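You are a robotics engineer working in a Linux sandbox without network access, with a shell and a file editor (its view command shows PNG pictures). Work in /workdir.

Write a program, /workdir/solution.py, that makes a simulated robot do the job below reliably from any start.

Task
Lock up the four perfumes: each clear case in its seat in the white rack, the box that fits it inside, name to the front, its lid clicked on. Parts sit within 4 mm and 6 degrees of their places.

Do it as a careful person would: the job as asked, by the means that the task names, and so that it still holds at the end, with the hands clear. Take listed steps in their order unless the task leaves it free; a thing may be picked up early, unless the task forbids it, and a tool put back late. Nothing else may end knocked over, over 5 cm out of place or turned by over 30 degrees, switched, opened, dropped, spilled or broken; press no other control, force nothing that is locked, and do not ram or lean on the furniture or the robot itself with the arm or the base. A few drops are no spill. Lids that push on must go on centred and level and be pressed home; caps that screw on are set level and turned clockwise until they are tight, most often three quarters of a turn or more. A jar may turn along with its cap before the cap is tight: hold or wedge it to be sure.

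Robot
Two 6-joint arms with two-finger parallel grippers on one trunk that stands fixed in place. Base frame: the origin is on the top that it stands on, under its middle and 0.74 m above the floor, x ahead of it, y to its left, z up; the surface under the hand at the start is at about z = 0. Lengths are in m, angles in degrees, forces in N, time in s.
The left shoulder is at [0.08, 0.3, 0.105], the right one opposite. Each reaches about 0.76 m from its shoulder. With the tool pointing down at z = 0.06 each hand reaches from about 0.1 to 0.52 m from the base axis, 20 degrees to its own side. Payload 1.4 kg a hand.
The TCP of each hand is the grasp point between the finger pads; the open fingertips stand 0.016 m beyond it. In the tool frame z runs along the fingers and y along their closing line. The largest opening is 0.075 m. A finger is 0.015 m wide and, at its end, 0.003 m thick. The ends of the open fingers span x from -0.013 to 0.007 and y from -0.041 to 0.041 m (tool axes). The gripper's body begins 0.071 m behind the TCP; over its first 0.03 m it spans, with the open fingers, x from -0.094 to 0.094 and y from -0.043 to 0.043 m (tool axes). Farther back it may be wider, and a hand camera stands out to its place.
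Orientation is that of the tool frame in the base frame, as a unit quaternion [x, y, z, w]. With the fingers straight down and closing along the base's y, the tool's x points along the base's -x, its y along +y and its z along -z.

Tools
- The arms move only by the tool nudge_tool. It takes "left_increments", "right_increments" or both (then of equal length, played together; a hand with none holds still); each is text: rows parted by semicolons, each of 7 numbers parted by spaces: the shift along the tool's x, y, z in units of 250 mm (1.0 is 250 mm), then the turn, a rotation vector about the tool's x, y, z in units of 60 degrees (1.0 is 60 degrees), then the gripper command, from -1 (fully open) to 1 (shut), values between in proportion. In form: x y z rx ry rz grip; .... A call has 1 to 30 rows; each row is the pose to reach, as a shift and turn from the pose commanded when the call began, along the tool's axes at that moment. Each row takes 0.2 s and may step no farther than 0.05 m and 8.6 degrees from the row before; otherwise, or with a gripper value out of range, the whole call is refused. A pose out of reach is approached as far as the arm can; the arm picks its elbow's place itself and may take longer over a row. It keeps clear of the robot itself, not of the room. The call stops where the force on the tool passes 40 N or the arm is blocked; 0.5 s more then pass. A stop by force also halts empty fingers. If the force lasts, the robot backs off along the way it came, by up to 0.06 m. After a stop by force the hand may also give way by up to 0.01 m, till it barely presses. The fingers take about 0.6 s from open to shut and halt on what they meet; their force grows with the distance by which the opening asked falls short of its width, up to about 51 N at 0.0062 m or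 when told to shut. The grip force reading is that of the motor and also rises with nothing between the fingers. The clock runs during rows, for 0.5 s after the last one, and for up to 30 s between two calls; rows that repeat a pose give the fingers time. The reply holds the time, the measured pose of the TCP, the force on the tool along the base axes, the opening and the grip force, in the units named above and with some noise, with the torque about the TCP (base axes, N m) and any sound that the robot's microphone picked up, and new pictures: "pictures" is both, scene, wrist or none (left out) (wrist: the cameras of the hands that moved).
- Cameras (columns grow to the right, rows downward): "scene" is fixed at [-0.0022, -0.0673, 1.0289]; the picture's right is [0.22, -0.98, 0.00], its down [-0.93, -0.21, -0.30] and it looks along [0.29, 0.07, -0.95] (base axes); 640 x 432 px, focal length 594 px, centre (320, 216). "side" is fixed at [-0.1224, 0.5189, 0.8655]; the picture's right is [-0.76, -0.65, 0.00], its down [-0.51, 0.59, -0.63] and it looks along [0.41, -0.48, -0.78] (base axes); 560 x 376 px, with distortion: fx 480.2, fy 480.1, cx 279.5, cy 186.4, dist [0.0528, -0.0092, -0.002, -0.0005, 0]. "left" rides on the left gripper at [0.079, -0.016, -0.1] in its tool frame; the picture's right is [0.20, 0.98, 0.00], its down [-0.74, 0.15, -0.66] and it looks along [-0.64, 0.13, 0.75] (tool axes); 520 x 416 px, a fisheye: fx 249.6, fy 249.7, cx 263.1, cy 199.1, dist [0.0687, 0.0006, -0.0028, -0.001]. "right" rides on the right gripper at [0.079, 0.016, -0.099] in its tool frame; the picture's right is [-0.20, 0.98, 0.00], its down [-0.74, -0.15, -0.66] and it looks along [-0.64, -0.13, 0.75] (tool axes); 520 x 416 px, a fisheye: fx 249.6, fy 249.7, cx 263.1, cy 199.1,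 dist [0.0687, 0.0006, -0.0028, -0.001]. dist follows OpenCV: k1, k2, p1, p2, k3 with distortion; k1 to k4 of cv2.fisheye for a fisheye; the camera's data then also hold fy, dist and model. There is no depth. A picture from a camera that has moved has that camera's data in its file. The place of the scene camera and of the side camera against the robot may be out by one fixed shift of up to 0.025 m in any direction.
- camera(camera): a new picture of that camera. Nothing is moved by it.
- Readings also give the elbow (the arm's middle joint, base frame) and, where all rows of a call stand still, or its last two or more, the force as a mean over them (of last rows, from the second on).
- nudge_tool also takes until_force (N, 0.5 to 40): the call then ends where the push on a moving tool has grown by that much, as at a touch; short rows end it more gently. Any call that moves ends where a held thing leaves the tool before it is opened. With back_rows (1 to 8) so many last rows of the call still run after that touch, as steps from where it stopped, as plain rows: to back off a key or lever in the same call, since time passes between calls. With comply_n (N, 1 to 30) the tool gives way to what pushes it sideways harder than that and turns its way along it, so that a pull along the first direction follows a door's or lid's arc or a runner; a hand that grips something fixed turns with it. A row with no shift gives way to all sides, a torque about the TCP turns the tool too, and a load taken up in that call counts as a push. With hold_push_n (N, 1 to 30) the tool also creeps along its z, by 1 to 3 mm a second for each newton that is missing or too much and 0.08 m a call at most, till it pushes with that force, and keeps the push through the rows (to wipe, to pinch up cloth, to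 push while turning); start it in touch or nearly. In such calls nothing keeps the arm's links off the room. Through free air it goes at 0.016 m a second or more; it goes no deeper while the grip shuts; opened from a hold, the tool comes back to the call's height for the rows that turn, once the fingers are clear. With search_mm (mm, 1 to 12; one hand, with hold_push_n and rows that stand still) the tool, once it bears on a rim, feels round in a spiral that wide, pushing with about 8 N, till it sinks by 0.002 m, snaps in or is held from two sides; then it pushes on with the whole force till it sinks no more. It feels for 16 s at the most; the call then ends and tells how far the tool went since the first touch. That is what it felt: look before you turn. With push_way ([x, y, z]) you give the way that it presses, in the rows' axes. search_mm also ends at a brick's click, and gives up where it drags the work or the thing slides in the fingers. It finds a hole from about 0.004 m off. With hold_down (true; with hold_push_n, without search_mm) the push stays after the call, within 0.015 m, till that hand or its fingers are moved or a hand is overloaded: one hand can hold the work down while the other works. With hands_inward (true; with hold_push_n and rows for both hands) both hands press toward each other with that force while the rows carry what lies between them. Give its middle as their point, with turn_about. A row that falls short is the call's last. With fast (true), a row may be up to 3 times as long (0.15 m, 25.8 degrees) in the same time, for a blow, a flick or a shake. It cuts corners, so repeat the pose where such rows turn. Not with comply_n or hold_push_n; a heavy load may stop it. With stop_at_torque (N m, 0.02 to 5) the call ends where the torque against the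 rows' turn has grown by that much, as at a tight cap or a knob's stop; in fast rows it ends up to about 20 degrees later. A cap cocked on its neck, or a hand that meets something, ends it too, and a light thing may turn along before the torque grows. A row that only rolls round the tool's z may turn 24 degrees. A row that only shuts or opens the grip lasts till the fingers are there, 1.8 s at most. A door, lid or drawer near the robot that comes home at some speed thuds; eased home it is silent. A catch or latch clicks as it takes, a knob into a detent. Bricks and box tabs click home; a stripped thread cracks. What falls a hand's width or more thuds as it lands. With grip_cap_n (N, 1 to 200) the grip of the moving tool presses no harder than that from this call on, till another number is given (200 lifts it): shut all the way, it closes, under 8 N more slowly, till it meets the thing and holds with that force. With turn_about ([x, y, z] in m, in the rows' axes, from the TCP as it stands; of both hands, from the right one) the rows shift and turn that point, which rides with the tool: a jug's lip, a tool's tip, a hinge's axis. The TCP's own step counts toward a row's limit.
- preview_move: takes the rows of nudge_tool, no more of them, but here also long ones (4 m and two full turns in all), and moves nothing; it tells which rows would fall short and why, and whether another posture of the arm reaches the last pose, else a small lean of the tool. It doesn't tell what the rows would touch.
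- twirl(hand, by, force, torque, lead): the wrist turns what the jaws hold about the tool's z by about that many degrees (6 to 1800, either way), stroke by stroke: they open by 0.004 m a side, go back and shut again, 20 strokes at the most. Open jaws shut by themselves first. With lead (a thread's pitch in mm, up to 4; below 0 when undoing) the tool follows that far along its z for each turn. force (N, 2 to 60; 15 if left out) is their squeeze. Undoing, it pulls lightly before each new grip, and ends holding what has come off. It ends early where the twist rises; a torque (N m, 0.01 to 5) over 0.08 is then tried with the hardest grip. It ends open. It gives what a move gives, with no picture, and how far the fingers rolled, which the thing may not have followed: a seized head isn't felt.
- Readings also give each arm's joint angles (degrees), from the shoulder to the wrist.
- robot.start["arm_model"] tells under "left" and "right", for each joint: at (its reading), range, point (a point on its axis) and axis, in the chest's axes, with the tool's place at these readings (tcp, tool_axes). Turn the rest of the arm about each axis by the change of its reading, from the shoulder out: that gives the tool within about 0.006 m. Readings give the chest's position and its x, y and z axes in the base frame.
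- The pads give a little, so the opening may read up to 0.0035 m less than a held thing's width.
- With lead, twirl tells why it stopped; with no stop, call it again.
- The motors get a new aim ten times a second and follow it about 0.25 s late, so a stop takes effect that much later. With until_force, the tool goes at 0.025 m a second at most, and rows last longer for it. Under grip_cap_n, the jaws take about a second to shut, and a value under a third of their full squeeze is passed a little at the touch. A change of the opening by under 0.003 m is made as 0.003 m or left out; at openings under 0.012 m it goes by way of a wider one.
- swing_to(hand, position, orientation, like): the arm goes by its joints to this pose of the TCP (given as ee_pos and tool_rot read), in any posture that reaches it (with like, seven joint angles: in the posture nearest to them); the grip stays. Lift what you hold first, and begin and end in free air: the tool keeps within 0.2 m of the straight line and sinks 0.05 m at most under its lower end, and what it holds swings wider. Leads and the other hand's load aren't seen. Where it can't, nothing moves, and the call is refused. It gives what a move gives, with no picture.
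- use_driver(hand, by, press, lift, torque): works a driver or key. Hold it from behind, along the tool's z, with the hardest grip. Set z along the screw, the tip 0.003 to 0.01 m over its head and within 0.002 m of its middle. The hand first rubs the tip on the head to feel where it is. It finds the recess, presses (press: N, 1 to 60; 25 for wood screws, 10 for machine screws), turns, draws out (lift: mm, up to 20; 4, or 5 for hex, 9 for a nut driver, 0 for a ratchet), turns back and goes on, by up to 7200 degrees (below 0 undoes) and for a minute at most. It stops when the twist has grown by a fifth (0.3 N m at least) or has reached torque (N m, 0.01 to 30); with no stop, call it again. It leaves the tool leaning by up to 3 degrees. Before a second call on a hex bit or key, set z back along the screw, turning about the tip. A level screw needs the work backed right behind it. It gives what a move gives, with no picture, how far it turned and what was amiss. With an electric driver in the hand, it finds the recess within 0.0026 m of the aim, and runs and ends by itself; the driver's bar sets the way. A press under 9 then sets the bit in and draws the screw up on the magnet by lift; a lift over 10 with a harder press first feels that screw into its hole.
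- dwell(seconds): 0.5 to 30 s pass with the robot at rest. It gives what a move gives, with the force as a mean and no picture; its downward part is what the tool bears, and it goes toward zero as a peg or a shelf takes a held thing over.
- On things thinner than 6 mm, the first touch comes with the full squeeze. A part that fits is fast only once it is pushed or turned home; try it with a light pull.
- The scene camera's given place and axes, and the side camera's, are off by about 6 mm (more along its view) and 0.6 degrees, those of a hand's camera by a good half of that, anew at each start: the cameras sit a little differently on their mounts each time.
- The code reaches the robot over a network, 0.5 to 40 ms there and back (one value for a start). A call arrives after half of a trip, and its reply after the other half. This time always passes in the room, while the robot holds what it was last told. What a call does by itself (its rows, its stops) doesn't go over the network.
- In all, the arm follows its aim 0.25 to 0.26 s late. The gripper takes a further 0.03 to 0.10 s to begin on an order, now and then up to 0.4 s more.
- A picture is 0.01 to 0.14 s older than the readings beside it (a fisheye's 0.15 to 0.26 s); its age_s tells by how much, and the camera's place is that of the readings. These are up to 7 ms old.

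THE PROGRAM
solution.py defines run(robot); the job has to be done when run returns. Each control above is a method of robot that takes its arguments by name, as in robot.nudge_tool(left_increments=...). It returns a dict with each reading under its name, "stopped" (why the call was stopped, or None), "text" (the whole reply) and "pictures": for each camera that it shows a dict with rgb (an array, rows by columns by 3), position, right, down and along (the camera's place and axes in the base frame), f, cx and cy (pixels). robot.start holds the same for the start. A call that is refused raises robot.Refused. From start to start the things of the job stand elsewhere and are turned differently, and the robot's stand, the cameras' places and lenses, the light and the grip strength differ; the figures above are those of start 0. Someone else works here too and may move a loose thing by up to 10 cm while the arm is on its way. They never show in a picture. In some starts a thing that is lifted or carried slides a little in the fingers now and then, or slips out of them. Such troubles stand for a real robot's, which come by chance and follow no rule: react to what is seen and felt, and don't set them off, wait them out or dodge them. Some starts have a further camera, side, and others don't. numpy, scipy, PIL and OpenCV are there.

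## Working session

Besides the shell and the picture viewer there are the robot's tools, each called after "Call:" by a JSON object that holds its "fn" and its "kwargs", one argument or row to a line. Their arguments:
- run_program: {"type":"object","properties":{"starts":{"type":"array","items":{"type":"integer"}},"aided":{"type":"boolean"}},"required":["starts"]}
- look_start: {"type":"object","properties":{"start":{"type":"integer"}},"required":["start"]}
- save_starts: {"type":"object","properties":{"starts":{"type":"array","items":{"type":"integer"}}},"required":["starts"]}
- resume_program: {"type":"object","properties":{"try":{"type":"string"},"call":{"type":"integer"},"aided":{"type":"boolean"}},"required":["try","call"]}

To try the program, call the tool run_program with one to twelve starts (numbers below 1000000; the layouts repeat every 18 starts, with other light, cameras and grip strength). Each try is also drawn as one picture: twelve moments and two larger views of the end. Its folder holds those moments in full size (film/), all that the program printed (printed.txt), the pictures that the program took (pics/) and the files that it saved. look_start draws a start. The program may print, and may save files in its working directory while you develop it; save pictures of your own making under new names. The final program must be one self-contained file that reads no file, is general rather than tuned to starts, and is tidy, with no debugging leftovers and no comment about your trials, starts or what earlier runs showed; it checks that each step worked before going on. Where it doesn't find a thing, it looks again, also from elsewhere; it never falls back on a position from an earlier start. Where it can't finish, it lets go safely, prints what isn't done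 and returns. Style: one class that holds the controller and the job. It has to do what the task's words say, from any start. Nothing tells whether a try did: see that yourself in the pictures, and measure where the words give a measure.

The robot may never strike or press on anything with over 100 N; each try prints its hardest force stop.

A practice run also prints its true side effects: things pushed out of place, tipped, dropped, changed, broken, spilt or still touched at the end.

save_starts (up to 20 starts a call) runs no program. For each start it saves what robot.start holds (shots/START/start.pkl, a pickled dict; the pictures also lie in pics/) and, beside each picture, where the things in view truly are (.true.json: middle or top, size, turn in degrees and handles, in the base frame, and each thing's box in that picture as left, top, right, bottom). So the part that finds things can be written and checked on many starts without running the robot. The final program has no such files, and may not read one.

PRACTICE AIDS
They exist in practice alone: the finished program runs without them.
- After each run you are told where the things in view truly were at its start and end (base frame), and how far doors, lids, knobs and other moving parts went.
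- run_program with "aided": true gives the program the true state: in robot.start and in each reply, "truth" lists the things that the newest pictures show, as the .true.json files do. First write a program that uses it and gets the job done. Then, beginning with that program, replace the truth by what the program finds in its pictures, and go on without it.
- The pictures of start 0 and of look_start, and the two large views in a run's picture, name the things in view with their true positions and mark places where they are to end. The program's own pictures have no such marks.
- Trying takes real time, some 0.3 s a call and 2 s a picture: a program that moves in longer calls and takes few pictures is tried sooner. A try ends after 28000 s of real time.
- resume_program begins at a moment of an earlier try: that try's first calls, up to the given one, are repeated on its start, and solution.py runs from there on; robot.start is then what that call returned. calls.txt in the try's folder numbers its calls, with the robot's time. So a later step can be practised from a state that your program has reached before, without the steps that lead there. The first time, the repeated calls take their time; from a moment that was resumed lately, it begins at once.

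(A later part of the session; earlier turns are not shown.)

```bash
cd /workdir && cat src/p0* src/p1*
```

```text
"""Lock up four perfumes: cases into the rack, boxes into the cases, lids clicked on.

The hand cameras do all the seeing. The edges of each thing are fitted in every picture, and one
Kalman filter holds the poses of the things together with the errors of both arms.
A thing's frame lies in the middle of its foot: x along its width, -y to its front, z up.
"""
from types import SimpleNamespace

import cv2
import numpy as np
from scipy.spatial.transform import Rotation

DEG = np.pi / 180
SIDE = {'left': 1, 'right': -1}
OTHER = {'left': 'right', 'right': 'left'}

# The parts, from the tall set to the squat one.
SETS = ('tall', 'slim', 'broad', 'squat')
SIZES = {'case': [(0.045 + 0.012 * i, 0.043, 0.108 - 0.016 * i) for i in range(4)],
         'box': [(0.036 + 0.012 * i, 0.034, 0.118 - 0.016 * i) for i in range(4)],
         'lid': [(0.051 + 0.012 * i, 0.049, 0.029) for i in range(4)]}
RACK_SIZE = (0.36, 0.08, 0.022)
LEAFLET_SIZE = (0.42, 0.193, 0.265)
SEATS = (-0.1425, -0.0655, 0.0235, 0.1245)
SEAT_FLOOR = 0.008
CASE_FLOOR = 0.004
LID_OVERLAP = 0.0065

# What the parts look like.
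CORNER, STEP, LINE = range(3)
STRIP = (0.349, 0.016)
SEAT_ROOM, CHAMFER = 0.00125, 0.0015
RINGS, RING_INSET = (0.0011, 0.0109), 0.0005
ROUNDING = {'case': (0.5, 0), 'box': (0.1, 0.00023), 'lid': (0.34, 0.00011)}  # how far corners seem cut: pixels, m
DOT = 0.008
DISC, LABEL = 0.62, (0.08, 0.38)
BOX_COLOURS = ((24, 0.25, 0.7), (-80, 0.35, 1.5), (126, 0.4, 1.5), (13, 0.7, 2.5))

# The arms.
LINKS = ((0.02, 0, 0), (0, 0, 0.264), (0.245, 0, 0.06), (0.074, 0, 0), (0, 0, 0), (0.1663, 0, -0.044))
LOW = np.array([-75, -80, 20, -88, 2, -118]) * DEG
HIGH = np.array([110, 110, 172, 88, 178, 118]) * DEG
BAND = np.array([0.4, 1.2, 1.05, 1.45, 1.35, 0.85]) * DEG
SCATTER = np.array([0.1, 0.15, 0.22, 0.15, 0.15, 0.15]) * DEG
STIFFNESS = np.array([80, 80, 80, 10, 10, 10])
PARK = np.array([0, -39, 102, 78, 90, 0]) * DEG
SURVEY = np.array([[0, -39, 102, 78, 90, 0], [28, -18, 97, 62, 120, -100], [62, -17, 98, 71, 114, 33],
                   [26, -25, 101, 76, 109, 85], [8, -25, 114, 68, 51, 85], [-22, -41, 109, 76, 70, 84]]) * DEG
OPEN = 0.075
GRIP = {'case': 30, 'box': 22, 'lid': 35}
SQUASH = 0.0003
TOLERANCE = {'case': 0.0006, 'box': 0.0008, 'lid': 0.0005}
HOPS = ((0, 0), (0, 0), (0.0016, 0), (-0.0016, 0), (0, 0.0014), (0, -0.0014))  # toward the camera and across its view
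REGRIP = 2.5
PATIENCE = 12

# The robot's stand and the arms' feet: (x, y, size).
STAND = ((0, 0, (0.12, 0.12, 0.08)), (0, 0, (0.06, 0.06, 1)), (0.06, 0.3, (0.08, 0.2, 0.02)), (0.06, -0.3, (0.08, 0.2, 0.02)),
         (0.06, 0.3, (0.13, 0.12, 0.16)), (0.06, -0.3, (0.13, 0.12, 0.16)))


def shift(x, y, z):
    """Pure translations; the arguments may be arrays."""
    p = np.stack(np.broadcast_arrays(x, y, z), -1)
    T = np.tile(np.eye(4), p.shape[:-1] + (1, 1))
    T[..., :3, 3] = p
    return T


def turn(axis, angle):
    """Pure rotations about a coordinate axis; the angle may be an array."""
    T = np.tile(np.eye(4), np.shape(angle) + (1, 1))
    i, j = (axis + 1) % 3, (axis + 2) % 3
    T[..., i, i] = T[..., j, j] = np.cos(angle)
    T[..., j, i] = np.sin(angle)
    T[..., i, j] = -T[..., j, i]
    return T


def frame(rotation, position):
    T = np.eye(4)
    T[:3, :3], T[:3, 3] = rotation, position
    return T


def inv(T):
    out = np.array(T)
    out[..., :3, :3] = np.swapaxes(T[..., :3, :3], -1, -2)
    out[..., :3, 3:] = -out[..., :3, :3] @ T[..., :3, 3:]
    return out


def apply(T, points):
    return points @ np.swapaxes(T[..., :3, :3], -1, -2) + T[..., None, :3, 3]


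def from_twist(d):
    """The pose that has the translation d[:3] and the rotation vector d[3:]."""
    return frame(Rotation.from_rotvec(d[3:]).as_matrix(), d[:3])


def to_twist(T):
    return np.r_[T[:3, 3], Rotation.from_matrix(T[:3, :3]).as_rotvec()]


def adjoint(T):
    """Carries a small twist from the frame T into the frame in which T is given."""
    A = np.zeros((6, 6))
    A[:3, :3] = A[3:, 3:] = T[:3, :3]
    A[:3, 3:] = np.cross(T[:3, 3], T[:3, :3].T).T
    return A


def unit(v):
    return v / (np.linalg.norm(v, axis=-1, keepdims=True) + 1e-12)


def spread(position, degrees):
    """Six standard deviations from those of the position (m) and of the rotation (degrees)."""
    return np.r_[np.broadcast_to(position, 3), np.broadcast_to(degrees, 3) * DEG]


def chain(hand, q):
    """The frames of the six joints and of the tool, by the readings q."""
    s = SIDE[hand]
    angles = (q - np.array([0, 0, 90, 0, 90, 0]) * DEG) * [-s, 1, 1, 1, s, -s]
    T, frames = shift(0.06, 0.3 * s, 0.105), []
    for k, axis in enumerate((2, 1, 1, 1, 2, 0)):
        frames.append(T @ turn(axis, angles[..., k]))
        T = frames[-1] @ shift(*LINKS[k])
    return frames + [T @ turn(1, np.pi / 2)]


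def jacobian(hand, q):
    """The tool's twist, in its own axes, for a turn of each joint."""
    s = SIDE[hand]
    *joints, tool = chain(hand, q)
    return np.stack([sign * adjoint(inv(tool) @ T)[:, 3 + axis]
                     for T, axis, sign in zip(joints, (2, 1, 1, 1, 2, 0), (-s, 1, 1, 1, s, -s))], 1)


def joints_for(hand, T):
    """Inverse kinematics. Out of reach, the elbow comes out straight, which is past its limit."""
    s, x, y, z = SIDE[hand], T[..., :3, 0], T[..., :3, 1], T[..., :3, 2]
    wrist = T[..., :3, 3] - 0.1663 * z - 0.044 * x - [0.06, 0.3 * s, 0.105]
    azimuth = np.arctan2(wrist[..., 1], wrist[..., 0])
    c, n = np.cos(azimuth), np.sin(azimuth)
    pitch = np.arctan2(-z[..., 2], c * z[..., 0] + n * z[..., 1])
    yaw = np.arcsin(np.clip(c * z[..., 1] - n * z[..., 0], -1, 1))
    out = np.hypot(wrist[..., 0], wrist[..., 1]) - 0.02 - 0.074 * np.cos(pitch)
    up = wrist[..., 2] + 0.074 * np.sin(pitch)
    d, upper, fore = np.hypot(out, up), 0.264, np.hypot(0.245, 0.06)
    shoulder = np.arctan2(out, up) - np.arccos(np.clip((d * d + upper ** 2 - fore ** 2) / (2 * d * upper), -1, 1))
    elbow = np.arccos(np.clip((d * d - upper ** 2 - fore ** 2) / (2 * fore * upper), -1, 1)) + np.arctan2(0.06, 0.245)
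    top = np.stack([c * np.sin(pitch), n * np.sin(pitch), np.cos(pitch)], -1)
    roll = np.arctan2((y * top).sum(-1), -(x * top).sum(-1))
    return np.stack([-s * azimuth, shoulder, elbow, pitch - shoulder - elbow + np.pi / 2,
                     np.pi / 2 + s * yaw, -s * roll], -1)


def raised(q, share):
    """Readings drawn up and back by this share of the way to the parking posture."""
    return q + share * (PARK - q) * [0, 1, 1, 1, 0.5, 0]


def box_distance(points, T, size):
    """Signed distance of points from a block that stands on the origin of T."""
    half = np.asarray(size) / 2
    d = np.abs((points - T[:3, 3]) @ T[:3, :3] - [0, 0, half[2]]) - half
    return np.linalg.norm(np.maximum(d, 0), axis=-1) + np.minimum(d.max(-1), 0)


def box_points(size, counts):
    """A grid of points through a block, corners included."""
    axes = [np.linspace(-0.5, 0.5, n) * s for n, s in zip(counts, size)]
    return np.stack(np.meshgrid(*axes), -1).reshape(-1, 3) + [0, 0, size[2] / 2]


def near_square(thing):
    return thing.size[0] - thing.size[1] < 0.005


def rests(thing):
    """The six ways in which a thing can rest on the table, upright first, with its middle over the origin."""
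    turns = [np.eye(4), turn(0, np.pi / 2), turn(1, np.pi / 2), turn(0, np.pi), turn(0, -np.pi / 2), turn(1, -np.pi / 2)]
    return [shift(0, 0, np.abs(T[2, :3]) @ thing.size / 2) @ T @ shift(0, 0, -thing.size[2] / 2) for T in turns]


class Trouble(Exception):
    """A step did not work and has to be begun anew."""


class PerfumeLocker:
    STRAY = spread(0.0008, 0.2)

    def __init__(self, robot):
        self.robot = robot
        self.reply = robot.start
        self.random = np.random.default_rng(0)
        self.arms, self.things, self.snapped, self.clutter = {}, {}, False, 0.55
        self.mean, self.slot, self.cov = {}, {}, np.zeros((0, 0))
        for hand in SIDE:
            q = self.readings(hand)
            self.arms[hand] = SimpleNamespace(
                q=q, aim=q.copy(), side=np.zeros(6), opening=OPEN, grip=-1.0, held=None, camera=None, white=None,
                adrift=False, centre=0.0, lead=np.array([BAND, BAND]) - np.array([0, 0, 0.3, 0.35, 0, 0]) * DEG)
            self.add_state((hand, 'zero'), np.zeros(6), np.full(6, 2 * DEG))
            self.add_state((hand, 'play'), np.array([0.15, 0, 0, 0.25, 0.25, 0.25]) * DEG, np.full(6, 0.1 * DEG))
            self.add_state((hand, 'base'), np.eye(4), spread(0.01, 0.8))
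            self.add_state((hand, 'mount'), np.eye(4), spread(0.004, 1.5))
            self.add_state((hand, 'stray'), np.eye(4), self.STRAY)
        self.add_thing('rack', 'rack', None, RACK_SIZE)
        self.add_thing('leaflet', 'leaflet', None, LEAFLET_SIZE)
        for kind, sizes in SIZES.items():
            for index, size in enumerate(sizes):
                self.add_thing(f'{SETS[index]} {kind}', kind, index, size)

    def add_thing(self, name, kind, index, size):
        """A thing's sides are the other frames that fit its outline; its marks tell how likely each of them is."""
        thing = self.things[name] = SimpleNamespace(
            name=name, kind=kind, index=index, size=np.array(size), outline=self.outline(kind, size), parent=None,
            found=False, fallen=False, done=False, setbacks=0, stand=None, bad_grip=False)
        middle = shift(0, 0, size[2] / 2)
        thing.sides = np.array([middle @ turn(2, k * np.pi / 2) @ turn(0, over) @ inv(middle)
                                for over in ((0,) if kind == 'case' else (0, np.pi))
                                for k in range(0, 4 if kind == 'box' else 2, 1 if near_square(thing) else 2)])
        thing.marks = np.zeros(len(thing.sides))
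        self.add_state(name, np.eye(4), np.zeros(6))

    def readings(self, hand):
        return np.delete(self.reply[hand + '_joint angles'], 2) * DEG

    # ------------------------------------------------------------------ the filter

    def add_state(self, key, value, sigma):
        n = len(self.cov)
        self.mean[key], self.slot[key] = value, slice(n, n + 6)
        self.cov = np.pad(self.cov, (0, 6))
        self.loosen(key, sigma)

    def loosen(self, key, sigma):
        """Adds doubt: six standard deviations, or a matrix whose columns are independent errors."""
        root = np.diag(sigma) if sigma.ndim == 1 else sigma
        self.cov[self.slot[key], self.slot[key]] += root @ root.T

    def slack(self, thing):
        """How a thing may shift unseen: between the fingers, in its place or on the table."""
        if thing.parent in SIDE:
            return adjoint(inv(self.mean[thing.name])) * spread([0.003, 0.0007, 0.003], [0.7, 2, 0.7])
        size = 1 if thing.parent else 3
        return adjoint(frame(self.pose(thing.name)[:3, :3].T, 0)) * spread([0.001, 0.001, 0], [0, 0, 1]) * size

    def scale_error(self, key, factor):
        self.cov[self.slot[key]] *= factor
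        self.cov[:, self.slot[key]] *= factor

    def hand_pose(self, hand, q):
        """Where the tool truly is at the readings q."""
        m = self.mean
        true = q + m[hand, 'zero'] - m[hand, 'play'] * self.arms[hand].side
        return m[hand, 'base'] @ chain(hand, true)[-1] @ m[hand, 'mount'] @ m[hand, 'stray']

    def hand_joints(self, hand, pose, side=0):
        """The readings at which the tool truly has this pose, with the gears' play on this side."""
        m = self.mean
        true = joints_for(hand, inv(m[hand, 'base']) @ pose @ inv(m[hand, 'mount'] @ m[hand, 'stray']))
        return true - m[hand, 'zero'] + m[hand, 'play'] * side

    def pose(self, name):
        if name is None:
            return np.eye(4)
        if name in SIDE:
            return self.hand_pose(name, self.arms[name].q)
        return self.pose(self.things[name].parent) @ self.mean[name]

    def sensitivity(self, name):
        """How the pose of a hand or thing, in its own axes, depends on the filter's errors."""
        J = np.zeros((6, len(self.cov)))
        if name in SIDE:
            arm, stray = self.arms[name], self.mean[name, 'stray']
            joints = adjoint(inv(self.mean[name, 'mount'] @ stray)) @ jacobian(name, arm.q + self.mean[name, 'zero'])
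            J[:, self.slot[name, 'base']] = adjoint(inv(self.pose(name)) @ self.mean[name, 'base'])
            J[:, self.slot[name, 'zero']] = joints
            J[:, self.slot[name, 'play']] = -joints * arm.side
            J[:, self.slot[name, 'mount']] = adjoint(inv(stray))
            J[:, self.slot[name, 'stray']] = np.eye(6)
        elif name is not None:
            J = adjoint(inv(self.mean[name])) @ self.sensitivity(self.things[name].parent)
            J[:, self.slot[name]] += np.eye(6)
        return J

    def relative(self, base, name):
        """The pose of one thing in the frame of another, and its sensitivity."""
        T = inv(self.pose(base)) @ self.pose(name)
        return T, self.sensitivity(name) - adjoint(inv(T)) @ self.sensitivity(base)

    def correct(self, J, residual):
        """Takes in measurements that have been scaled to unit noise."""
        gain = np.linalg.solve(J @ self.cov @ J.T + np.eye(len(J)), J @ self.cov).T
        keep = np.eye(len(self.cov)) - gain @ J
        self.cov = keep @ self.cov @ keep.T + gain @ gain.T
        step = gain @ residual
        for key, value in self.mean.items():
            d = step[self.slot[key]]
            self.mean[key] = value + d if value.ndim == 1 else value @ from_twist(d)

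    def attach(self, name, parent):
        """From now on the thing rides on this hand or thing (None is the table)."""
        F = np.eye(len(self.cov))
        pose, F[self.slot[name]] = self.relative(parent, name)
        self.mean[name], self.things[name].parent = pose, parent
        self.cov = F @ self.cov @ F.T

    def reset(self, name, parent, pose, sigma):
        """Forgets what was known of a thing and begins with this guess."""
        self.mean[name], self.things[name].parent, self.things[name].found = pose, parent, True
        self.scale_error(name, 0)
        self.loosen(name, sigma)

    def relabel(self, thing, change):
        """Turns a thing's frame to another of its sides."""
        F = np.eye(len(self.cov))
        F[self.slot[thing.name], self.slot[thing.name]] = adjoint(inv(change))
        self.mean[thing.name], self.cov = self.mean[thing.name] @ change, F @ self.cov @ F.T
        thing.sides = inv(change) @ thing.sides

    def arm_moved(self, hand, path):
        """Follows the gears' play along a path of readings and lets the stray error drift."""
        arm, key, travel = self.arms[hand], (hand, 'stray'), 0
        start = arm.q
        for q in path:
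            arm.side = np.clip(arm.side + (q - arm.q) / (0.3 * DEG), -1, 1)
            travel += np.abs(q - arm.q).max()
            arm.q = q
        keep = np.exp(-np.abs(arm.q - start).max() / 0.4 - min(travel, 0.03))
        self.mean[key] = from_twist(keep * to_twist(self.mean[key]))
        self.scale_error(key, keep)
        self.loosen(key, self.STRAY * np.sqrt(1 - keep ** 2))
```

```bash
cd /workdir && cat src/p2.py
```

```text
    # ------------------------------------------------------------------ pictures and edges

    @staticmethod
    def outline(kind, size):
        """Points on a thing's edges.

        An edge is a CORNER between the faces with the normals a and b, or else a STEP or a LINE
        on the face with the normal a, with b across it, toward the side that is less like the thing.
        """
        (w, d, h), (x, y, z), edges = size, np.eye(3), []

        def rectangle(middle, u, v, style, normal, sign=1):
            for p, q in ((u, v), (-u, v), (v, u), (-v, u)):
                edges.append((middle + p - q, middle + p + q, style, normal, sign * unit(p)))

        if kind == 'rack':
            rectangle(h * z, w / 2 * x, d / 2 * y, STEP, z)
            rectangle(-d / 2 * y + (h / 2 + 0.0008) * z, STRIP[0] / 2 * x, STRIP[1] / 2 * z, STEP, -y, -1)
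            del edges[3]
            for seat, case in zip(SEATS, SIZES['case']):
                for style, out, up in ((CORNER, SEAT_ROOM + CHAMFER, h), (STEP, SEAT_ROOM, h - CHAMFER)):
                    rectangle(seat * x + up * z, (case[0] / 2 + out) * x, (case[1] / 2 + out) * y, style, z, -1)
                    edges[-4:] = [(*e[:3], z, unit(z + e[4])) if style == CORNER else (*e[:3], unit(z + e[4]), unit(e[4] - z))
                                  for e in edges[-4:]]
        elif kind == 'leaflet':
            up, normal, foot = np.array([0, 0.5, 0.866]), np.array([0, -0.866, 0.5]), np.array([0, -d / 2, 0.002])
            edges += [(foot + s * up - 0.2 * x, foot + s * up + 0.2 * x, LINE, normal, up) for s in (0.009, 0.138, 0.268)]
            edges += [(foot + s * x + 0.01 * up, foot + s * x + 0.268 * up, LINE, normal, x) for s in (-0.203, -0.068, 0.068, 0.203)]
        else:
            if kind == 'case':
                for height in (RINGS[0], h - RINGS[1]):
                    rectangle(height * z, (w / 2 - RING_INSET) * x, (d / 2 - RING_INSET) * y, LINE, 0 * z)
            else:
                rectangle(0 * z, w / 2 * x, d / 2 * y, CORNER, -z)
            rectangle(h * z, w / 2 * x, d / 2 * y, CORNER, z)
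            edges += [(a * w / 2 * x + b * d / 2 * y, a * w / 2 * x + b * d / 2 * y + h * z, CORNER, a * x, b * y)
                      for a in (-1, 1) for b in (-1, 1)]
        rows = []
        for k, (start, end, style, a, b) in enumerate(edges):
            length = np.linalg.norm(end - start)
            count = max(3, int(length / {'rack': 0.006, 'leaflet': 0.012, 'case': 0.004}.get(kind, 0.003)))
            rows += [(start + (end - start) * s / length, unit(end - start), style, a, b, k)
                     for s in np.linspace(0.003, length - 0.003, count)]
        if kind == 'lid':
            for k, angle in enumerate(np.arange(12) * 30 * DEG):
                out = np.array([np.cos(angle), np.sin(angle), 0])
                rows.append((h * z + DOT * out, np.cross(z, out), STEP, z, -out, len(edges) + k // 3))
        return SimpleNamespace(**dict(zip(('points', 'along', 'style', 'a', 'b', 'edge'), map(np.array, zip(*rows)))))

    @staticmethod
    def project(picture, points):
        """Pixels of points in the camera's frame."""
        lens = picture.lens
        radius = np.hypot(points[..., 0], points[..., 1]) + 1e-9
        angle = np.minimum(np.arctan2(radius, points[..., 2]), 1.5)
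        k, square = [float(v) for v in lens['dist']], angle * angle
        scale = angle * (1 + square * (k[0] + square * (k[1] + square * (k[2] + square * k[3])))) / radius
        return np.stack([lens['f'] * points[..., 0] * scale + lens['cx'], lens['fy'] * points[..., 1] * scale + lens['cy']], -1)

    @staticmethod
    def lookup(image, pixels):
        """The nearest pixels' values; outside the picture, those of its border."""
        return image[np.clip(pixels[..., 1] + 0.5, 0, image.shape[0] - 1).astype(np.int32),
                     np.clip(pixels[..., 0] + 0.5, 0, image.shape[1] - 1).astype(np.int32)]

    def picture(self, hand):
        """A new picture of the hand's camera, with its colours balanced and the gripper masked out."""
        arm, data = self.arms[hand], self.robot.camera(camera=hand)['pictures'][hand]
        if arm.camera is None:
            axes = Rotation.from_matrix(np.array([data['right'], data['down'], data['along']]).T)
            arm.camera = inv(chain(hand, arm.q)[-1]) @ frame(axes.as_matrix(), data['position'])
        rgb = data['rgb'].astype(np.float32)
        picture = SimpleNamespace(hand=hand, lens=data, q=arm.q, side=arm.side, cues={}, used=set())
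        logs = np.log(rgb[::3, ::3] + 10)
        level = np.percentile(logs[..., 1], 90)
        chroma = (logs - logs[..., 1:2])[logs[..., 1] > level - 0.4]
        arm.white = np.median(chroma, 0) if arm.white is None else arm.white
        for _ in range(4):
            near = np.linalg.norm(chroma - arm.white, axis=1)
            arm.white = np.median(chroma[near <= max(0.07, np.percentile(near, 5))], 0)
        picture.rgb = ((rgb + 10) / np.exp(level + arm.white)).astype(np.float32)
        picture.free = self.free_pixels(picture)
        return picture

    def free_pixels(self, picture):
        """Where the picture shows neither a gripper nor the lens's rim."""
        lens, camera = picture.lens, inv(self.camera_pose(picture))
        rows, columns = np.indices(picture.rgb.shape[:2])
        grippers = {hand: np.zeros(rows.shape, np.uint8) for hand in SIDE}
        for hand in SIDE:
            points = self.hand_points(self.reply[hand + '_grip_width'])
            fingers = points[points[:, 3] == 0, :3]
            for part in (fingers[fingers[:, 1] > 0], fingers[fingers[:, 1] < 0],
                         box_points((0.09, 0.1, 0.06), (3, 9, 5)) + [-0.045, 0, -0.13]):
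                part = apply(camera @ self.pose(hand), part)
                if part[:, 2].min() > 0:
                    cv2.fillConvexPoly(grippers[hand], cv2.convexHull(self.project(picture, part).astype(np.int32)), 1)
        own, dark = grippers[picture.hand], cv2.blur(picture.rgb.max(2), (3, 3)) < 0.55
        hidden = (cv2.dilate(own, np.ones((21, 21))) > 0) & dark | (cv2.erode(own, np.ones((15, 15))) > 0)
        hidden |= (cv2.erode(grippers[OTHER[picture.hand]], np.ones((3, 3))) > 0) & dark
        hidden |= np.hypot(columns - lens['cx'], rows - lens['cy']) > 288
        hidden[[0, -1]] = hidden[:, [0, -1]] = True
        return cv2.dilate(hidden.astype(np.uint8), np.ones((7, 7))) == 0

    @staticmethod
    def cue(picture, thing):
        """How much each pixel looks like the thing: about 1 on it and 0 on the table."""
        key = (thing.kind, thing.index if thing.kind == 'box' else None)
        if key not in picture.cues:
            red, green, blue = cv2.split(np.log(cv2.GaussianBlur(picture.rgb, (0, 0), 0.6)))
            if thing.kind == 'case':
                cue = np.clip(((green + blue) / 2 - red) / 0.1, -2, 4) * np.clip((green + 1.5) / 0.5, 0, 1)
            elif thing.kind == 'rack':
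                cue = 1 + green / 0.3
            elif thing.kind == 'lid':
                cue = np.clip((-np.maximum(np.maximum(red, green), blue) - 0.3) / 0.6, -0.3, 1.3)
            elif thing.kind == 'leaflet':
                grey = cv2.GaussianBlur(green, (0, 0), 0.5)
                cue = np.clip(cv2.morphologyEx(grey, cv2.MORPH_BLACKHAT, np.ones((7, 7))) / 0.06, 0, 1.5)
            else:
                hue, least, most = BOX_COLOURS[thing.index]
                strength = np.hypot(red - green, blue - green)
                off = np.angle(np.exp(1j * (np.arctan2(blue - green, red - green) - hue * DEG)))
                cue = np.exp(-(off / (30 * DEG)) ** 4) * np.clip(strength / least, 0, 1) * np.clip(4 - 3 * strength / most, 0, 1)
            picture.cues[key] = cue.astype(np.float32)
        return picture.cues[key]

    def unhidden(self, eye, points, thing):
        """Which points of a thing no other thing hides from the eye (all in the table's frame). Cases blur a box."""
        free, blurred = np.ones(points.shape[:-1], bool), thing is not None and thing.kind == 'box'
        for other in self.things.values():
            if other.found and other is not thing and other.kind in ('rack', 'box', 'lid', 'case' * blurred):
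                T = inv(self.pose(other.name) @ shift(0, 0, other.size[2] / 2))
                start = apply(T, eye[None])[0]
                way, half = apply(T, points) - start + 1e-12, other.size / 2 + 0.001
                a, b = (-half - start) / way, (half - start) / way
                enter, leave = np.minimum(a, b).max(-1), np.maximum(a, b).min(-1)
                free &= ~((enter < leave) & (enter < 1) & (leave > 0))
        return free

    def edges_in_view(self, picture, thing, pose):
        """The thing's edge points that show if it has this pose in the camera's frame."""
        model, camera = thing.outline, self.pose(picture.hand) @ self.arms[picture.hand].camera
        points = apply(pose, model.points)
        pixels = self.project(picture, points)
        sight = unit(inv(pose)[:3, 3] - model.points)
        face_a, face_b = (sight * model.a).sum(1), (sight * model.b).sum(1)
        corner = model.style == CORNER
        solid = thing.kind in ('box', 'lid')
        inner = corner & (face_a > 0.15) & (face_b > 0.15) & solid
        rim = (face_a * face_b < 0) & (np.maximum(face_a, face_b) > 0.13 * solid)
        shown = np.where(corner, rim | inner, (face_a > 0.2 * (np.abs(model.a).max(1) > 0.8)) | ~model.a.any(1))
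        shown &= self.lookup(picture.free, pixels) & self.unhidden(camera[:3, 3], apply(camera, points), thing)
        slope = np.stack([self.project(picture, points + 1e-5 * axis) - pixels for axis in pose[:3, :3].T], -1) / 1e-5
        along = np.einsum('nij,nj->ni', slope, model.along)
        shown &= np.linalg.norm(along, axis=1) > 0.25 * np.linalg.norm(slope, axis=(1, 2)) / np.sqrt(2)
        normal = unit(along[:, ::-1] * [1, -1])
        gradient = np.einsum('ni,nij->nj', normal, slope)
        outward = np.where((gradient * (model.b + model.a * corner[:, None])).sum(1) < 0, -1, 1)[:, None]
        blur, radius = ROUNDING.get(thing.kind, (0, 0))
        cut = (corner & ~inner) * (blur + radius * (np.abs(gradient) * np.abs(model.a + model.b)).sum(1))
        pixels = pixels - cut[:, None] * normal * outward
        return SimpleNamespace(
            pixels=pixels[shown], normal=(normal * outward)[shown], inner=inner[shown], index=np.flatnonzero(shown),
            J=(np.c_[gradient, np.cross(model.points, gradient)] * outward)[shown],
            line=model.style[shown] == LINE, edge=model.edge[shown])

    def edge_strength(self, picture, thing, edges, reach):
        """How well an edge fits at each half pixel across each edge point; 1 is a clear edge."""
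        offsets = np.arange(-2 * reach - 5, 2 * reach + 6) / 2
        grid = edges.pixels[:, None] + offsets[:, None] * edges.normal[:, None]
        along, image = edges.normal[:, None, ::-1] * [1, -1], np.dstack([self.cue(picture, thing), picture.rgb])
        profile = np.mean([cv2.remap(image, (grid + s * along).astype(np.float32), None, cv2.INTER_CUBIC,
                                     borderMode=cv2.BORDER_REPLICATE) for s in (-2, -1, 0, 1, 2)], 0)
        cue, rgb, middle = profile[..., 0], profile[..., 1:], profile[:, 5:-5, 0]
        fall = cue[:, 3:-7] - cue[:, 7:-3]
        if thing.kind in ('case', 'leaflet'):
            ridge = middle - (cue[:, :-10] + cue[:, 10:]) / 2
            light = np.log(np.maximum(rgb[..., 1], 0.02))
            if thing.kind == 'case':
                flanks = np.maximum(light[:, :-10], light[:, 10:])
                ridge = np.maximum(ridge, 2 * (light[:, 5:-5] - flanks) * (flanks < -0.7))
            step = np.clip(fall / 0.2, -1, 2) * 0.6 + np.clip((light[:, 7:-3] - light[:, 3:-7]) / 0.08, -0.5, 2) * 0.5
            strength = np.where(edges.line[:, None], ridge / 0.3, step)
        else:
            change = np.linalg.norm(rgb[:, 3:-7] - rgb[:, 7:-3], axis=2) / (0.1 + rgb.mean((1, 2)))[:, None] / 0.15
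            strength = change * np.where(edges.inner[:, None], 0.7, np.where(fall > -0.02, 1, 0.3 * (thing.kind == 'box')))
        return np.maximum(strength, 0) * self.lookup(picture.free, grid[:, 5:-5])

    def search_step(self, strength, J, mean, cov):
        """The twist, drawn from the given spread, that lays the most edge points on edges."""
        weight, table = np.linalg.inv(cov), np.minimum(strength, 1.3).astype(np.float32) ** 0.7
        table -= 0.7 * cv2.blur(table, (25, 1))
        centre, scatter, rows = np.zeros(6), cov, np.arange(len(J))
        for _ in range(9):
            width = np.sqrt(np.einsum('ij,jk,ik', J, scatter, J) / len(J))
            smooth = cv2.GaussianBlur(cv2.dilate(table, np.ones((1, 2 * int(0.4 * width) + 1))), (0, 1), max(0.5, 0.3 * width))
            tries = centre + self.random.standard_normal((700, 6)) @ np.linalg.cholesky(scatter + 1e-14 * np.eye(6)).T
            columns = np.clip(2 * tries @ J.T + table.shape[1] / 2, 0, table.shape[1] - 1).astype(int)
            score = 100 * smooth[rows, columns].mean(1) - 0.7 * (((tries - mean) @ weight) * (tries - mean)).sum(1)
            best = tries[np.argsort(-score)[:35]]
            centre, scatter = best.mean(0), 0.9 * np.cov(best.T) + 0.2 * scatter
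        return best[:5].mean(0)

    def fit(self, picture, thing, guess, cov):
        """Fits a thing's edges, from a guess of its pose in the camera's frame and that guess's covariance."""
        pose, limit = guess, 40
        for stage in range(6):
            edges = self.edges_in_view(picture, thing, pose)
            if (~edges.inner).sum() < 12:
                return None
            J, back = edges.J, to_twist(inv(pose) @ guess)
            reach = int(np.clip(3 * np.sqrt(np.einsum('ij,jk,ik', J, cov, J) / len(J)), 3, limit))
            strength = self.edge_strength(picture, thing, edges, reach)
            if reach > 3:
                near = np.linalg.inv(np.linalg.inv(cov) + J.T @ J / len(J) / limit ** 2 * 4)
                pose = pose @ from_twist(self.search_step(strength, J, back, near if stage else cov))
                limit = max(3, reach // 3)
                continue
            offsets, rows = np.arange(-6, 7) / 2, np.arange(len(J))
            k = np.clip((strength * np.exp(-offsets ** 2 / 10)).argmax(1), 1, 11)
            k = np.clip(k + np.argmax([strength[rows, k + i] for i in (-1, 0, 1)], 0) - 1, 1, 11)
            before, peak, after = (strength[rows, k + i] for i in (-1, 0, 1))
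            found = offsets[k] + 0.5 * np.clip(0.5 * (before - after) / np.minimum(before - 2 * peak + after, -1e-6), -1, 1)
            clear, step = np.clip(peak, 0, 1) ** 2 * (peak > 0.3), np.zeros(6)
            for _ in range(6):
                share = clear / (1 + ((found - J @ step) / 0.7) ** 2) ** 2
                weight = share / (0.35 ** 2 + np.bincount(edges.edge, share)[edges.edge] * 0.25 ** 2)
                information = J.T @ (J * weight[:, None])
                step = np.linalg.solve(information + np.linalg.inv(cov), J.T @ (weight * found) + np.linalg.solve(cov, back))
            pose, limit = pose @ from_twist(step), 3
            if stage > 0 and np.abs(J @ step).mean() < 0.15 or stage == 5:
                break
        error = found - J @ step
        matched = ((np.abs(error) < 1) & (peak > 0.4))[~edges.inner]
        return SimpleNamespace(pose=pose, information=information, pull=J.T @ (weight * error), edges=edges, error=error,
                               weight=share, quality=matched.mean(), count=len(matched), peak=peak)

    def measure(self, picture, thing, slack):
        """Fits a thing near where it is expected; slack is how far it may have moved unseen."""
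        hand, mount = picture.hand, self.arms[picture.hand].camera
        pose, J = self.relative(hand, thing.name)
        cov = J @ self.cov @ J.T + slack @ slack.T + np.diag(spread(0.0005, 0.3) ** 2)
        return self.fit(picture, thing, inv(mount) @ pose, cov)

    def evidence(self, picture, thing, fit):
        """A fit as measurements for the filter."""
        pose, J = self.relative(picture.hand, thing.name)
        scale = spread(0.001, 1)
        values, vectors = np.linalg.eigh(fit.information * np.outer(scale, scale))
        values, vectors = values[values > 1e-3], vectors[:, values > 1e-3]
        offset = to_twist(inv(pose) @ self.arms[picture.hand].camera @ fit.pose) / scale
        residual = vectors.T @ offset + vectors.T @ (fit.pull * scale) / values
        weight = 1 / np.sqrt(1 / values + 0.1 ** 2)
        return weight[:, None] * (vectors.T / scale) @ J, weight * residual
```

```bash
cd /workdir && cat src/p2b.py
```

```text
    # ------------------------------------------------------------------ finding things

    def camera_pose(self, picture):
        return self.hand_pose(picture.hand, picture.q) @ self.arms[picture.hand].camera

    def recall(self, hand, state):
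        """Sets the filter's arm to the readings and play of an earlier moment."""
        self.arm_moved(hand, [state.q])
        self.arms[hand].side = state.side

    def revisit(self, pictures, step):
        """Applies a step to earlier pictures, each with its arm as it was then, till one gives True."""
        now = {hand: SimpleNamespace(q=arm.q, side=arm.side) for hand, arm in self.arms.items()}
        try:
            for picture in pictures:
                self.recall(picture.hand, picture)
                if step(picture) is True:
                    return True
            return False
        finally:
            for hand, state in now.items():
                self.recall(hand, state)

    @staticmethod
    def merit(thing, fit):
        """By how many edge points a fit is better than one that merely convinces."""
        if fit is None or fit.count < 15:
            return -1
        return (fit.quality - (0.6 if thing.kind in ('case', 'rack') or thing.parent else 0.7)) * fit.count - 4

    def refit(self, picture, thing, scale):
        """Fits a thing with this multiple of its slack. A nearly square one on the table is tried both ways round."""
        fit = self.measure(picture, thing, scale * self.slack(thing))
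        if near_square(thing) and thing.parent is None:
            self.relabel(thing, turn(2, np.pi / 2))
            other = self.measure(picture, thing, scale * self.slack(thing))
            merits, turned = np.maximum([self.merit(thing, f) for f in (fit, other)], 0), np.abs(thing.sides[:, 0, 0]) > 0.5
            thing.marks += 0.1 * merits[turned.astype(int)]
            if turned[thing.marks.argmax()]:
                return other
            self.relabel(thing, turn(2, -np.pi / 2))
        return fit

    def track(self, picture, watched=()):
        """Updates the filter from all known things in a picture and returns their fits.

        The watched things are those that may have shifted.
        """
        fits, first, camera = {}, True, inv(self.camera_pose(picture))
        things = [t for t in self.things.values() if t.found and t.kind != 'leaflet' and t.name not in picture.used]
        rank = {t.name: len(self.edges_in_view(picture, t, camera @ self.pose(t.name)).J) * (0.4 if t.kind == 'case' else 1)
                for t in things}
        for thing in sorted(things, key=lambda t: (t.name in watched, t.parent in SIDE, -rank[t.name])):
            for scale in (1, 4) if thing.name in watched else (0.4,):
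                fit = fits[thing.name] = self.refit(picture, thing, scale)
                if self.merit(thing, fit) >= 0:
                    break
            else:
                continue
            if self.surprise(picture, thing, fit) > 4:
                if first and thing.parent not in SIDE:
                    self.loosen((picture.hand, 'stray'), 2 * self.STRAY)
                self.loosen(thing.name, scale * self.slack(thing))
            self.correct(*self.evidence(picture, thing, fit))
            picture.used.add(thing.name)
            thing.marks += [self.mark_score(thing, picture, fit.pose @ side) for side in thing.sides]
            first = False
        return fits

    def surprise(self, picture, thing, fit):
        """How far a fit lies from what the filter expects, in standard deviations."""
        J, residual = self.evidence(picture, thing, fit)
        return np.sqrt(residual @ np.linalg.solve(J @ self.cov @ J.T + np.eye(len(J)), residual))

    def contrast(self, thing, poses, pictures, width):
        """For each pose, how much more the pictures look like the thing just inside its outline than outside."""
        model = thing.outline
        k = np.arange(len(model.points))[::max(1, len(model.points) // 70)]
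        corner, line = model.style[k] == CORNER, model.style[k] == LINE
        out = width * (model.b[k] + model.a[k] * corner[:, None])
        probes = np.vstack([model.points[k] - out * ~line[:, None], model.points[k] + out * (1 + line[:, None] / 2),
                            model.points[k] - 1.5 * out]).astype(np.float32)
        total, count = np.zeros(len(poses)), np.zeros(len(poses))
        for picture in pictures:
            camera = self.camera_pose(picture)
            local = (inv(camera) @ poses).astype(np.float32)
            sight = inv(local)[:, None, :3, 3] - model.points[k]
            face_a, face_b = (sight * model.a[k]).sum(-1), (sight * model.b[k]).sum(-1)
            inside, outside, beyond = np.split(self.project(picture, apply(local, probes)), 3, 1)
            shown = np.where(corner, face_a * face_b < 0, face_a >= 0) & self.lookup(picture.free, inside) & self.lookup(picture.free, outside)
            cue = cv2.GaussianBlur(self.cue(picture, thing), (0, 0), 1)
            around = self.lookup(cue, outside)
            step = self.lookup(cue, inside) - np.where(line, (around + self.lookup(cue, beyond)) / 2, around)
            weight = shown * np.clip(0.35 / np.linalg.norm(local[:, :3, 3], axis=1), 0, 1)[:, None] ** 2
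            scale = np.where(line, 0.2, 0.35 if thing.kind == 'case' else 0.6)
            total += (np.clip(step / scale, -0.5, 1) * weight).sum(1)
            count += weight.sum(1)
        return total / (count + 0.15 * len(k))

    def candidates(self, thing, pictures, area, rest, count):
        """The best places (score, pose) for a thing that rests in the given way within an area (x, x, y, y)."""
        x, y = np.meshgrid(np.arange(*area[:2], 0.006), np.arange(*area[2:], 0.006))
        if thing.kind in SIZES:
            yaws, core, height = np.arange(0, 180, 10) * DEG, 0.6 * thing.size.min(), np.abs(rest[2, :3]) @ thing.size
            core = box_points((core, core, 0.6 * height), (2, 2, 2)) + [0, 0, 0.2 * height]
            votes, seen = np.zeros((2, *x.shape))
            for picture in pictures:
                pixels = self.project(picture, apply(inv(self.camera_pose(picture)) @ shift(x, y, 0), core))
                free = self.lookup(picture.free, pixels)
                votes += (free * np.clip(self.lookup(cv2.blur(self.cue(picture, thing), (3, 3)), pixels) / 0.4, 0, 1)).mean(-1)
                seen += free.mean(-1)
            share = cv2.GaussianBlur(votes / (seen + 0.3), (0, 0), 1.5)
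            for *place, size in STAND:
                share[box_distance(np.dstack([x, y, 0 * x]), shift(*place, 0), size) < 0.015] = 0
            peak = np.where(share > 0.3, share / np.maximum(cv2.dilate(share, np.ones((7, 7))), 0.3) + 0.3 * share, 0).ravel()
            keep = np.argsort(-peak)[:min(450, (peak > 0.9).sum())]
            x, y = x.ravel()[keep], y.ravel()[keep]
        else:
            x, y, yaws = x.ravel(), y.ravel(), np.arange(-115, -64, 2.5) * DEG
        poses = (shift(x, y, 0)[:, None] @ turn(2, yaws) @ rest).reshape(-1, 4, 4)
        if not len(poses):
            return []
        scores = np.concatenate([self.contrast(thing, poses[k:k + 2000], pictures, 0.004) for k in range(0, len(poses), 2000)])
        found = []
        for _ in range(count):
            pose = poses[scores.argmax()]
            scores[np.linalg.norm(poses[:, :2, 3] - pose[:2, 3], axis=1) < 0.02] = -1
            for size in (1, 0.4):
                dx, dy, angle = self.random.normal(0, size, (3, 120)) * [[0.002], [0.002], [(yaws[1] - yaws[0]) / 2]]
                near = pose @ inv(rest) @ shift(dx, dy, 0) @ turn(2, angle) @ rest
                fine = self.contrast(thing, near, pictures, 0.0025)
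                pose = near[fine.argmax()]
            found.append((fine.max(), pose))
        return sorted(found, key=lambda f: -f[0])

    def find_rack(self, picture):
        """Finds the rack in a picture, which also shows the main errors of that arm."""
        rack, fits = self.things['rack'], []
        _, J = self.relative(picture.hand, None)
        for _, pose in self.candidates(rack, [picture], (0.25, 0.5, -0.18, 0.19), np.eye(4), 4):
            camera = adjoint(inv(pose)) @ J
            cov = 0.2 * camera @ self.cov @ camera.T + np.diag(spread(0.004, 1.5) ** 2)
            fits.append(self.fit(picture, rack, inv(self.camera_pose(picture)) @ pose, cov))
        fit = max(filter(None, fits), key=lambda f: f.quality, default=None)
        if fit is None or fit.count < 180 or fit.quality < 0.8:
            return False
        if not rack.found:
            seen = self.camera_pose(picture) @ fit.pose
            self.reset('rack', None, shift(*seen[:2, 3], 0) @ turn(2, np.arctan2(seen[1, 0], seen[0, 0])),
                       spread([0.05, 0.05, 0], [0, 0, 10]))
        self.correct(*self.evidence(picture, rack, fit))
        picture.used.add('rack')
        return True

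    @staticmethod
    def overlap(thing, pose, other, other_pose):
        return box_distance(apply(pose, box_points(thing.size, (5, 4, 5))), other_pose, other.size).min() < -0.006

    def options(self, thing, pictures, area, rest):
        """The likely places (score, pose) for a thing that no known thing takes up."""
        known = [t for t in self.things.values() if t.found and t.kind != 'leaflet' and thing.kind != 'rack']
        return [(score, pose) for score, pose in self.candidates(thing, pictures, area, rest, 4)
                if score > 0.3 and not any(self.overlap(thing, pose, t, self.pose(t.name)) for t in known)]

    def adopt(self, thing, pose):
        """Begins anew with a thing that was seen at this pose. Only a fall turns it over."""
        self.reset(thing.name, None, pose, np.zeros(6))
        self.loosen(thing.name, self.slack(thing))
        thing.marks = (0.2 if thing.fallen else 50) * (pose @ thing.sides)[:, 2, 2]

    def find_standing(self, kind, pictures, area):
        """Finds the things of a kind, each in a place of its own."""
        choices = [(0, [])]
        for thing in (t for t in self.things.values() if t.kind == kind):
            options = self.options(thing, pictures, area, np.eye(4))
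            choices += [(total + score, chosen + [(thing, pose)]) for total, chosen in choices for score, pose in options
                        if not any(self.overlap(thing, pose, *other) for other in chosen)]
            choices = sorted(choices, key=lambda c: -c[0])[:30]
        for thing, pose in choices[0][1]:
            self.adopt(thing, pose)

    def find_lost(self, thing, pictures, area):
        """Finds a thing that may stand or lie anywhere in an area, or be at its goal. Tells whether it did."""
        ways = rests(thing)[:{'rack': 1, 'case': 6}.get(thing.kind, 3)]
        options = sorted((o for rest in ways for o in self.options(thing, pictures, area, rest)), key=lambda o: -o[0])
        options = [(pose, spread(0.003, 2)) for _, pose in options[:6]]
        if thing.kind in SIZES:
            parent, pose, _ = self.goal(thing)
            options.append((self.pose(parent) @ pose, spread(0.005, 4)))
        scores = []
        for pose, sigma in options:
            fits = [self.fit(p, thing, inv(self.camera_pose(p)) @ pose, np.diag(sigma ** 2)) for p in pictures]
            merits = np.array([self.merit(thing, fit) for fit in fits if fit is not None and fit.count >= 25])
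            scores.append(np.maximum(merits, -5).sum() if (merits > 0).sum() >= max(2, len(merits) / 2) else -np.inf)
        if not np.isfinite(max(scores, default=-np.inf)):
            return False
        pose, sigma = options[np.argmax(scores)]
        thing.fallen |= pose[2, 2] < 0.9
        self.adopt(thing, pose)
        if np.argmax(scores) == len(options) - 1 and thing.kind in SIZES:
            self.loosen(thing.name, sigma)
        self.revisit(pictures, lambda picture: self.track(picture, [thing.name]))
        return True

    def mark_score(self, thing, picture, pose):
        """How well a thing's marks show if it has this pose in the camera's frame; 1 is a clear view.

        A lid has a yellow dot on its top, a box has a disc on its front and a label on its back.
        """
        (w, d, h), score, camera = thing.size, 0, self.camera_pose(picture)

        def patch(face, across, up):
            """The colours on a face's grid of points, where they show, and how good the view is."""
            across, up = np.meshgrid(across, up)
            points = apply(pose @ face, np.dstack([across, 0 * up, up]))
            pixels, middle = self.project(picture, points), points.mean((0, 1))
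            shown = self.lookup(picture.free, pixels) & self.unhidden(camera[:3, 3], apply(camera, points), thing)
            view = np.clip((unit(middle) @ (pose @ face)[:3, 1] - 0.15) / 0.4, 0, 1) * min(0.3 / np.linalg.norm(middle), 1)
            return self.lookup(picture.rgb, pixels), shown.all(1), view

        if thing.kind == 'lid':
            colours, shown, view = patch(shift(0, 0, h) @ turn(0, -np.pi / 2), [-0.003, 0.003], [-0.003, 0.003])
            red, _, blue = colours.mean((0, 1))
            score = (1 if red > 1.6 * blue else -1) * shown.all() * view
        elif thing.kind == 'box':
            across = np.array([-0.4, -0.36, -0.12, -0.04, 0.04, 0.12, 0.36, 0.4]) * w
            for half, (low, high) in enumerate(((DISC * h - 0.22 * w, DISC * h + 0.22 * w), np.multiply(LABEL, h))):
                colours, shown, view = patch(turn(2, half * np.pi) @ shift(0, -d / 2, 0), across, np.arange(low, high, 0.002))
                middle, left, right = (np.log(part.mean(1)) for part in (colours[:, 2:6], colours[:, :2], colours[:, 6:]))
                change = np.minimum(np.linalg.norm(middle - left, axis=1), np.linalg.norm(middle - right, axis=1))
                marked = change ** 2 / (change ** 2 + (0.65 * BOX_COLOURS[thing.index][1]) ** 2) - 0.4
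                score += (marked * shown).sum() / 5 * view
        return score

    def orient(self, thing):
        """Turns a thing's frame to match its marks. Returns how sure its top, and a box's front, then are."""
        scores = thing.marks + 0.002 * np.trace(thing.sides, axis1=1, axis2=2)
        self.relabel(thing, thing.sides[scores.argmax()])
        rivals = (thing.sides[:, 2, 2] < 0.5) | (thing.sides[:, 1, 1] < 0.5) & (thing.kind == 'box')
        return scores.max() - scores[rivals].max(initial=-np.inf)

    def read_survey(self, pictures):
        """Finds everything in pictures from all over the table."""
        own = {hand: [p for p in pictures if p.hand == hand] for hand in SIDE}
        if not all(self.revisit(own[hand], self.find_rack) for hand in SIDE):
            self.things['rack'].found = False
            raise Trouble('the rack is not in sight')
        self.revisit(pictures, self.track)
        for kind, views, area in (('lid', pictures, (0.06, 0.42, -0.42, 0.42)), ('box', own['right'], (0.1, 0.66, -0.52, 0)),
                                  ('case', own['left'], (0.1, 0.66, 0, 0.56))):
            self.find_standing(kind, views, area)
            self.revisit(pictures, self.track)
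            for thing in self.things.values():
                if thing.kind == kind and not any(thing.name in p.used for p in pictures):
                    self.reset(thing.name, None, shift(np.mean(area[:2]), np.mean(area[2:]), 0), np.zeros(6))
                    thing.found = False
        x, y = self.pose('rack')[:2, 3]
        area = (x + 0.16, x + 0.28, y - 0.1, y + 0.13)
        _, pose = self.candidates(self.things['leaflet'], own['left'][:2] + own['right'][:2], area, np.eye(4), 2)[0]
        self.reset('leaflet', None, pose, np.zeros(6))
        cases = [self.pose(t.name)[1, 3] for t in self.things.values() if t.kind == 'case' and t.found]
        self.clutter = max(cases, default=0.35) + 0.08
```

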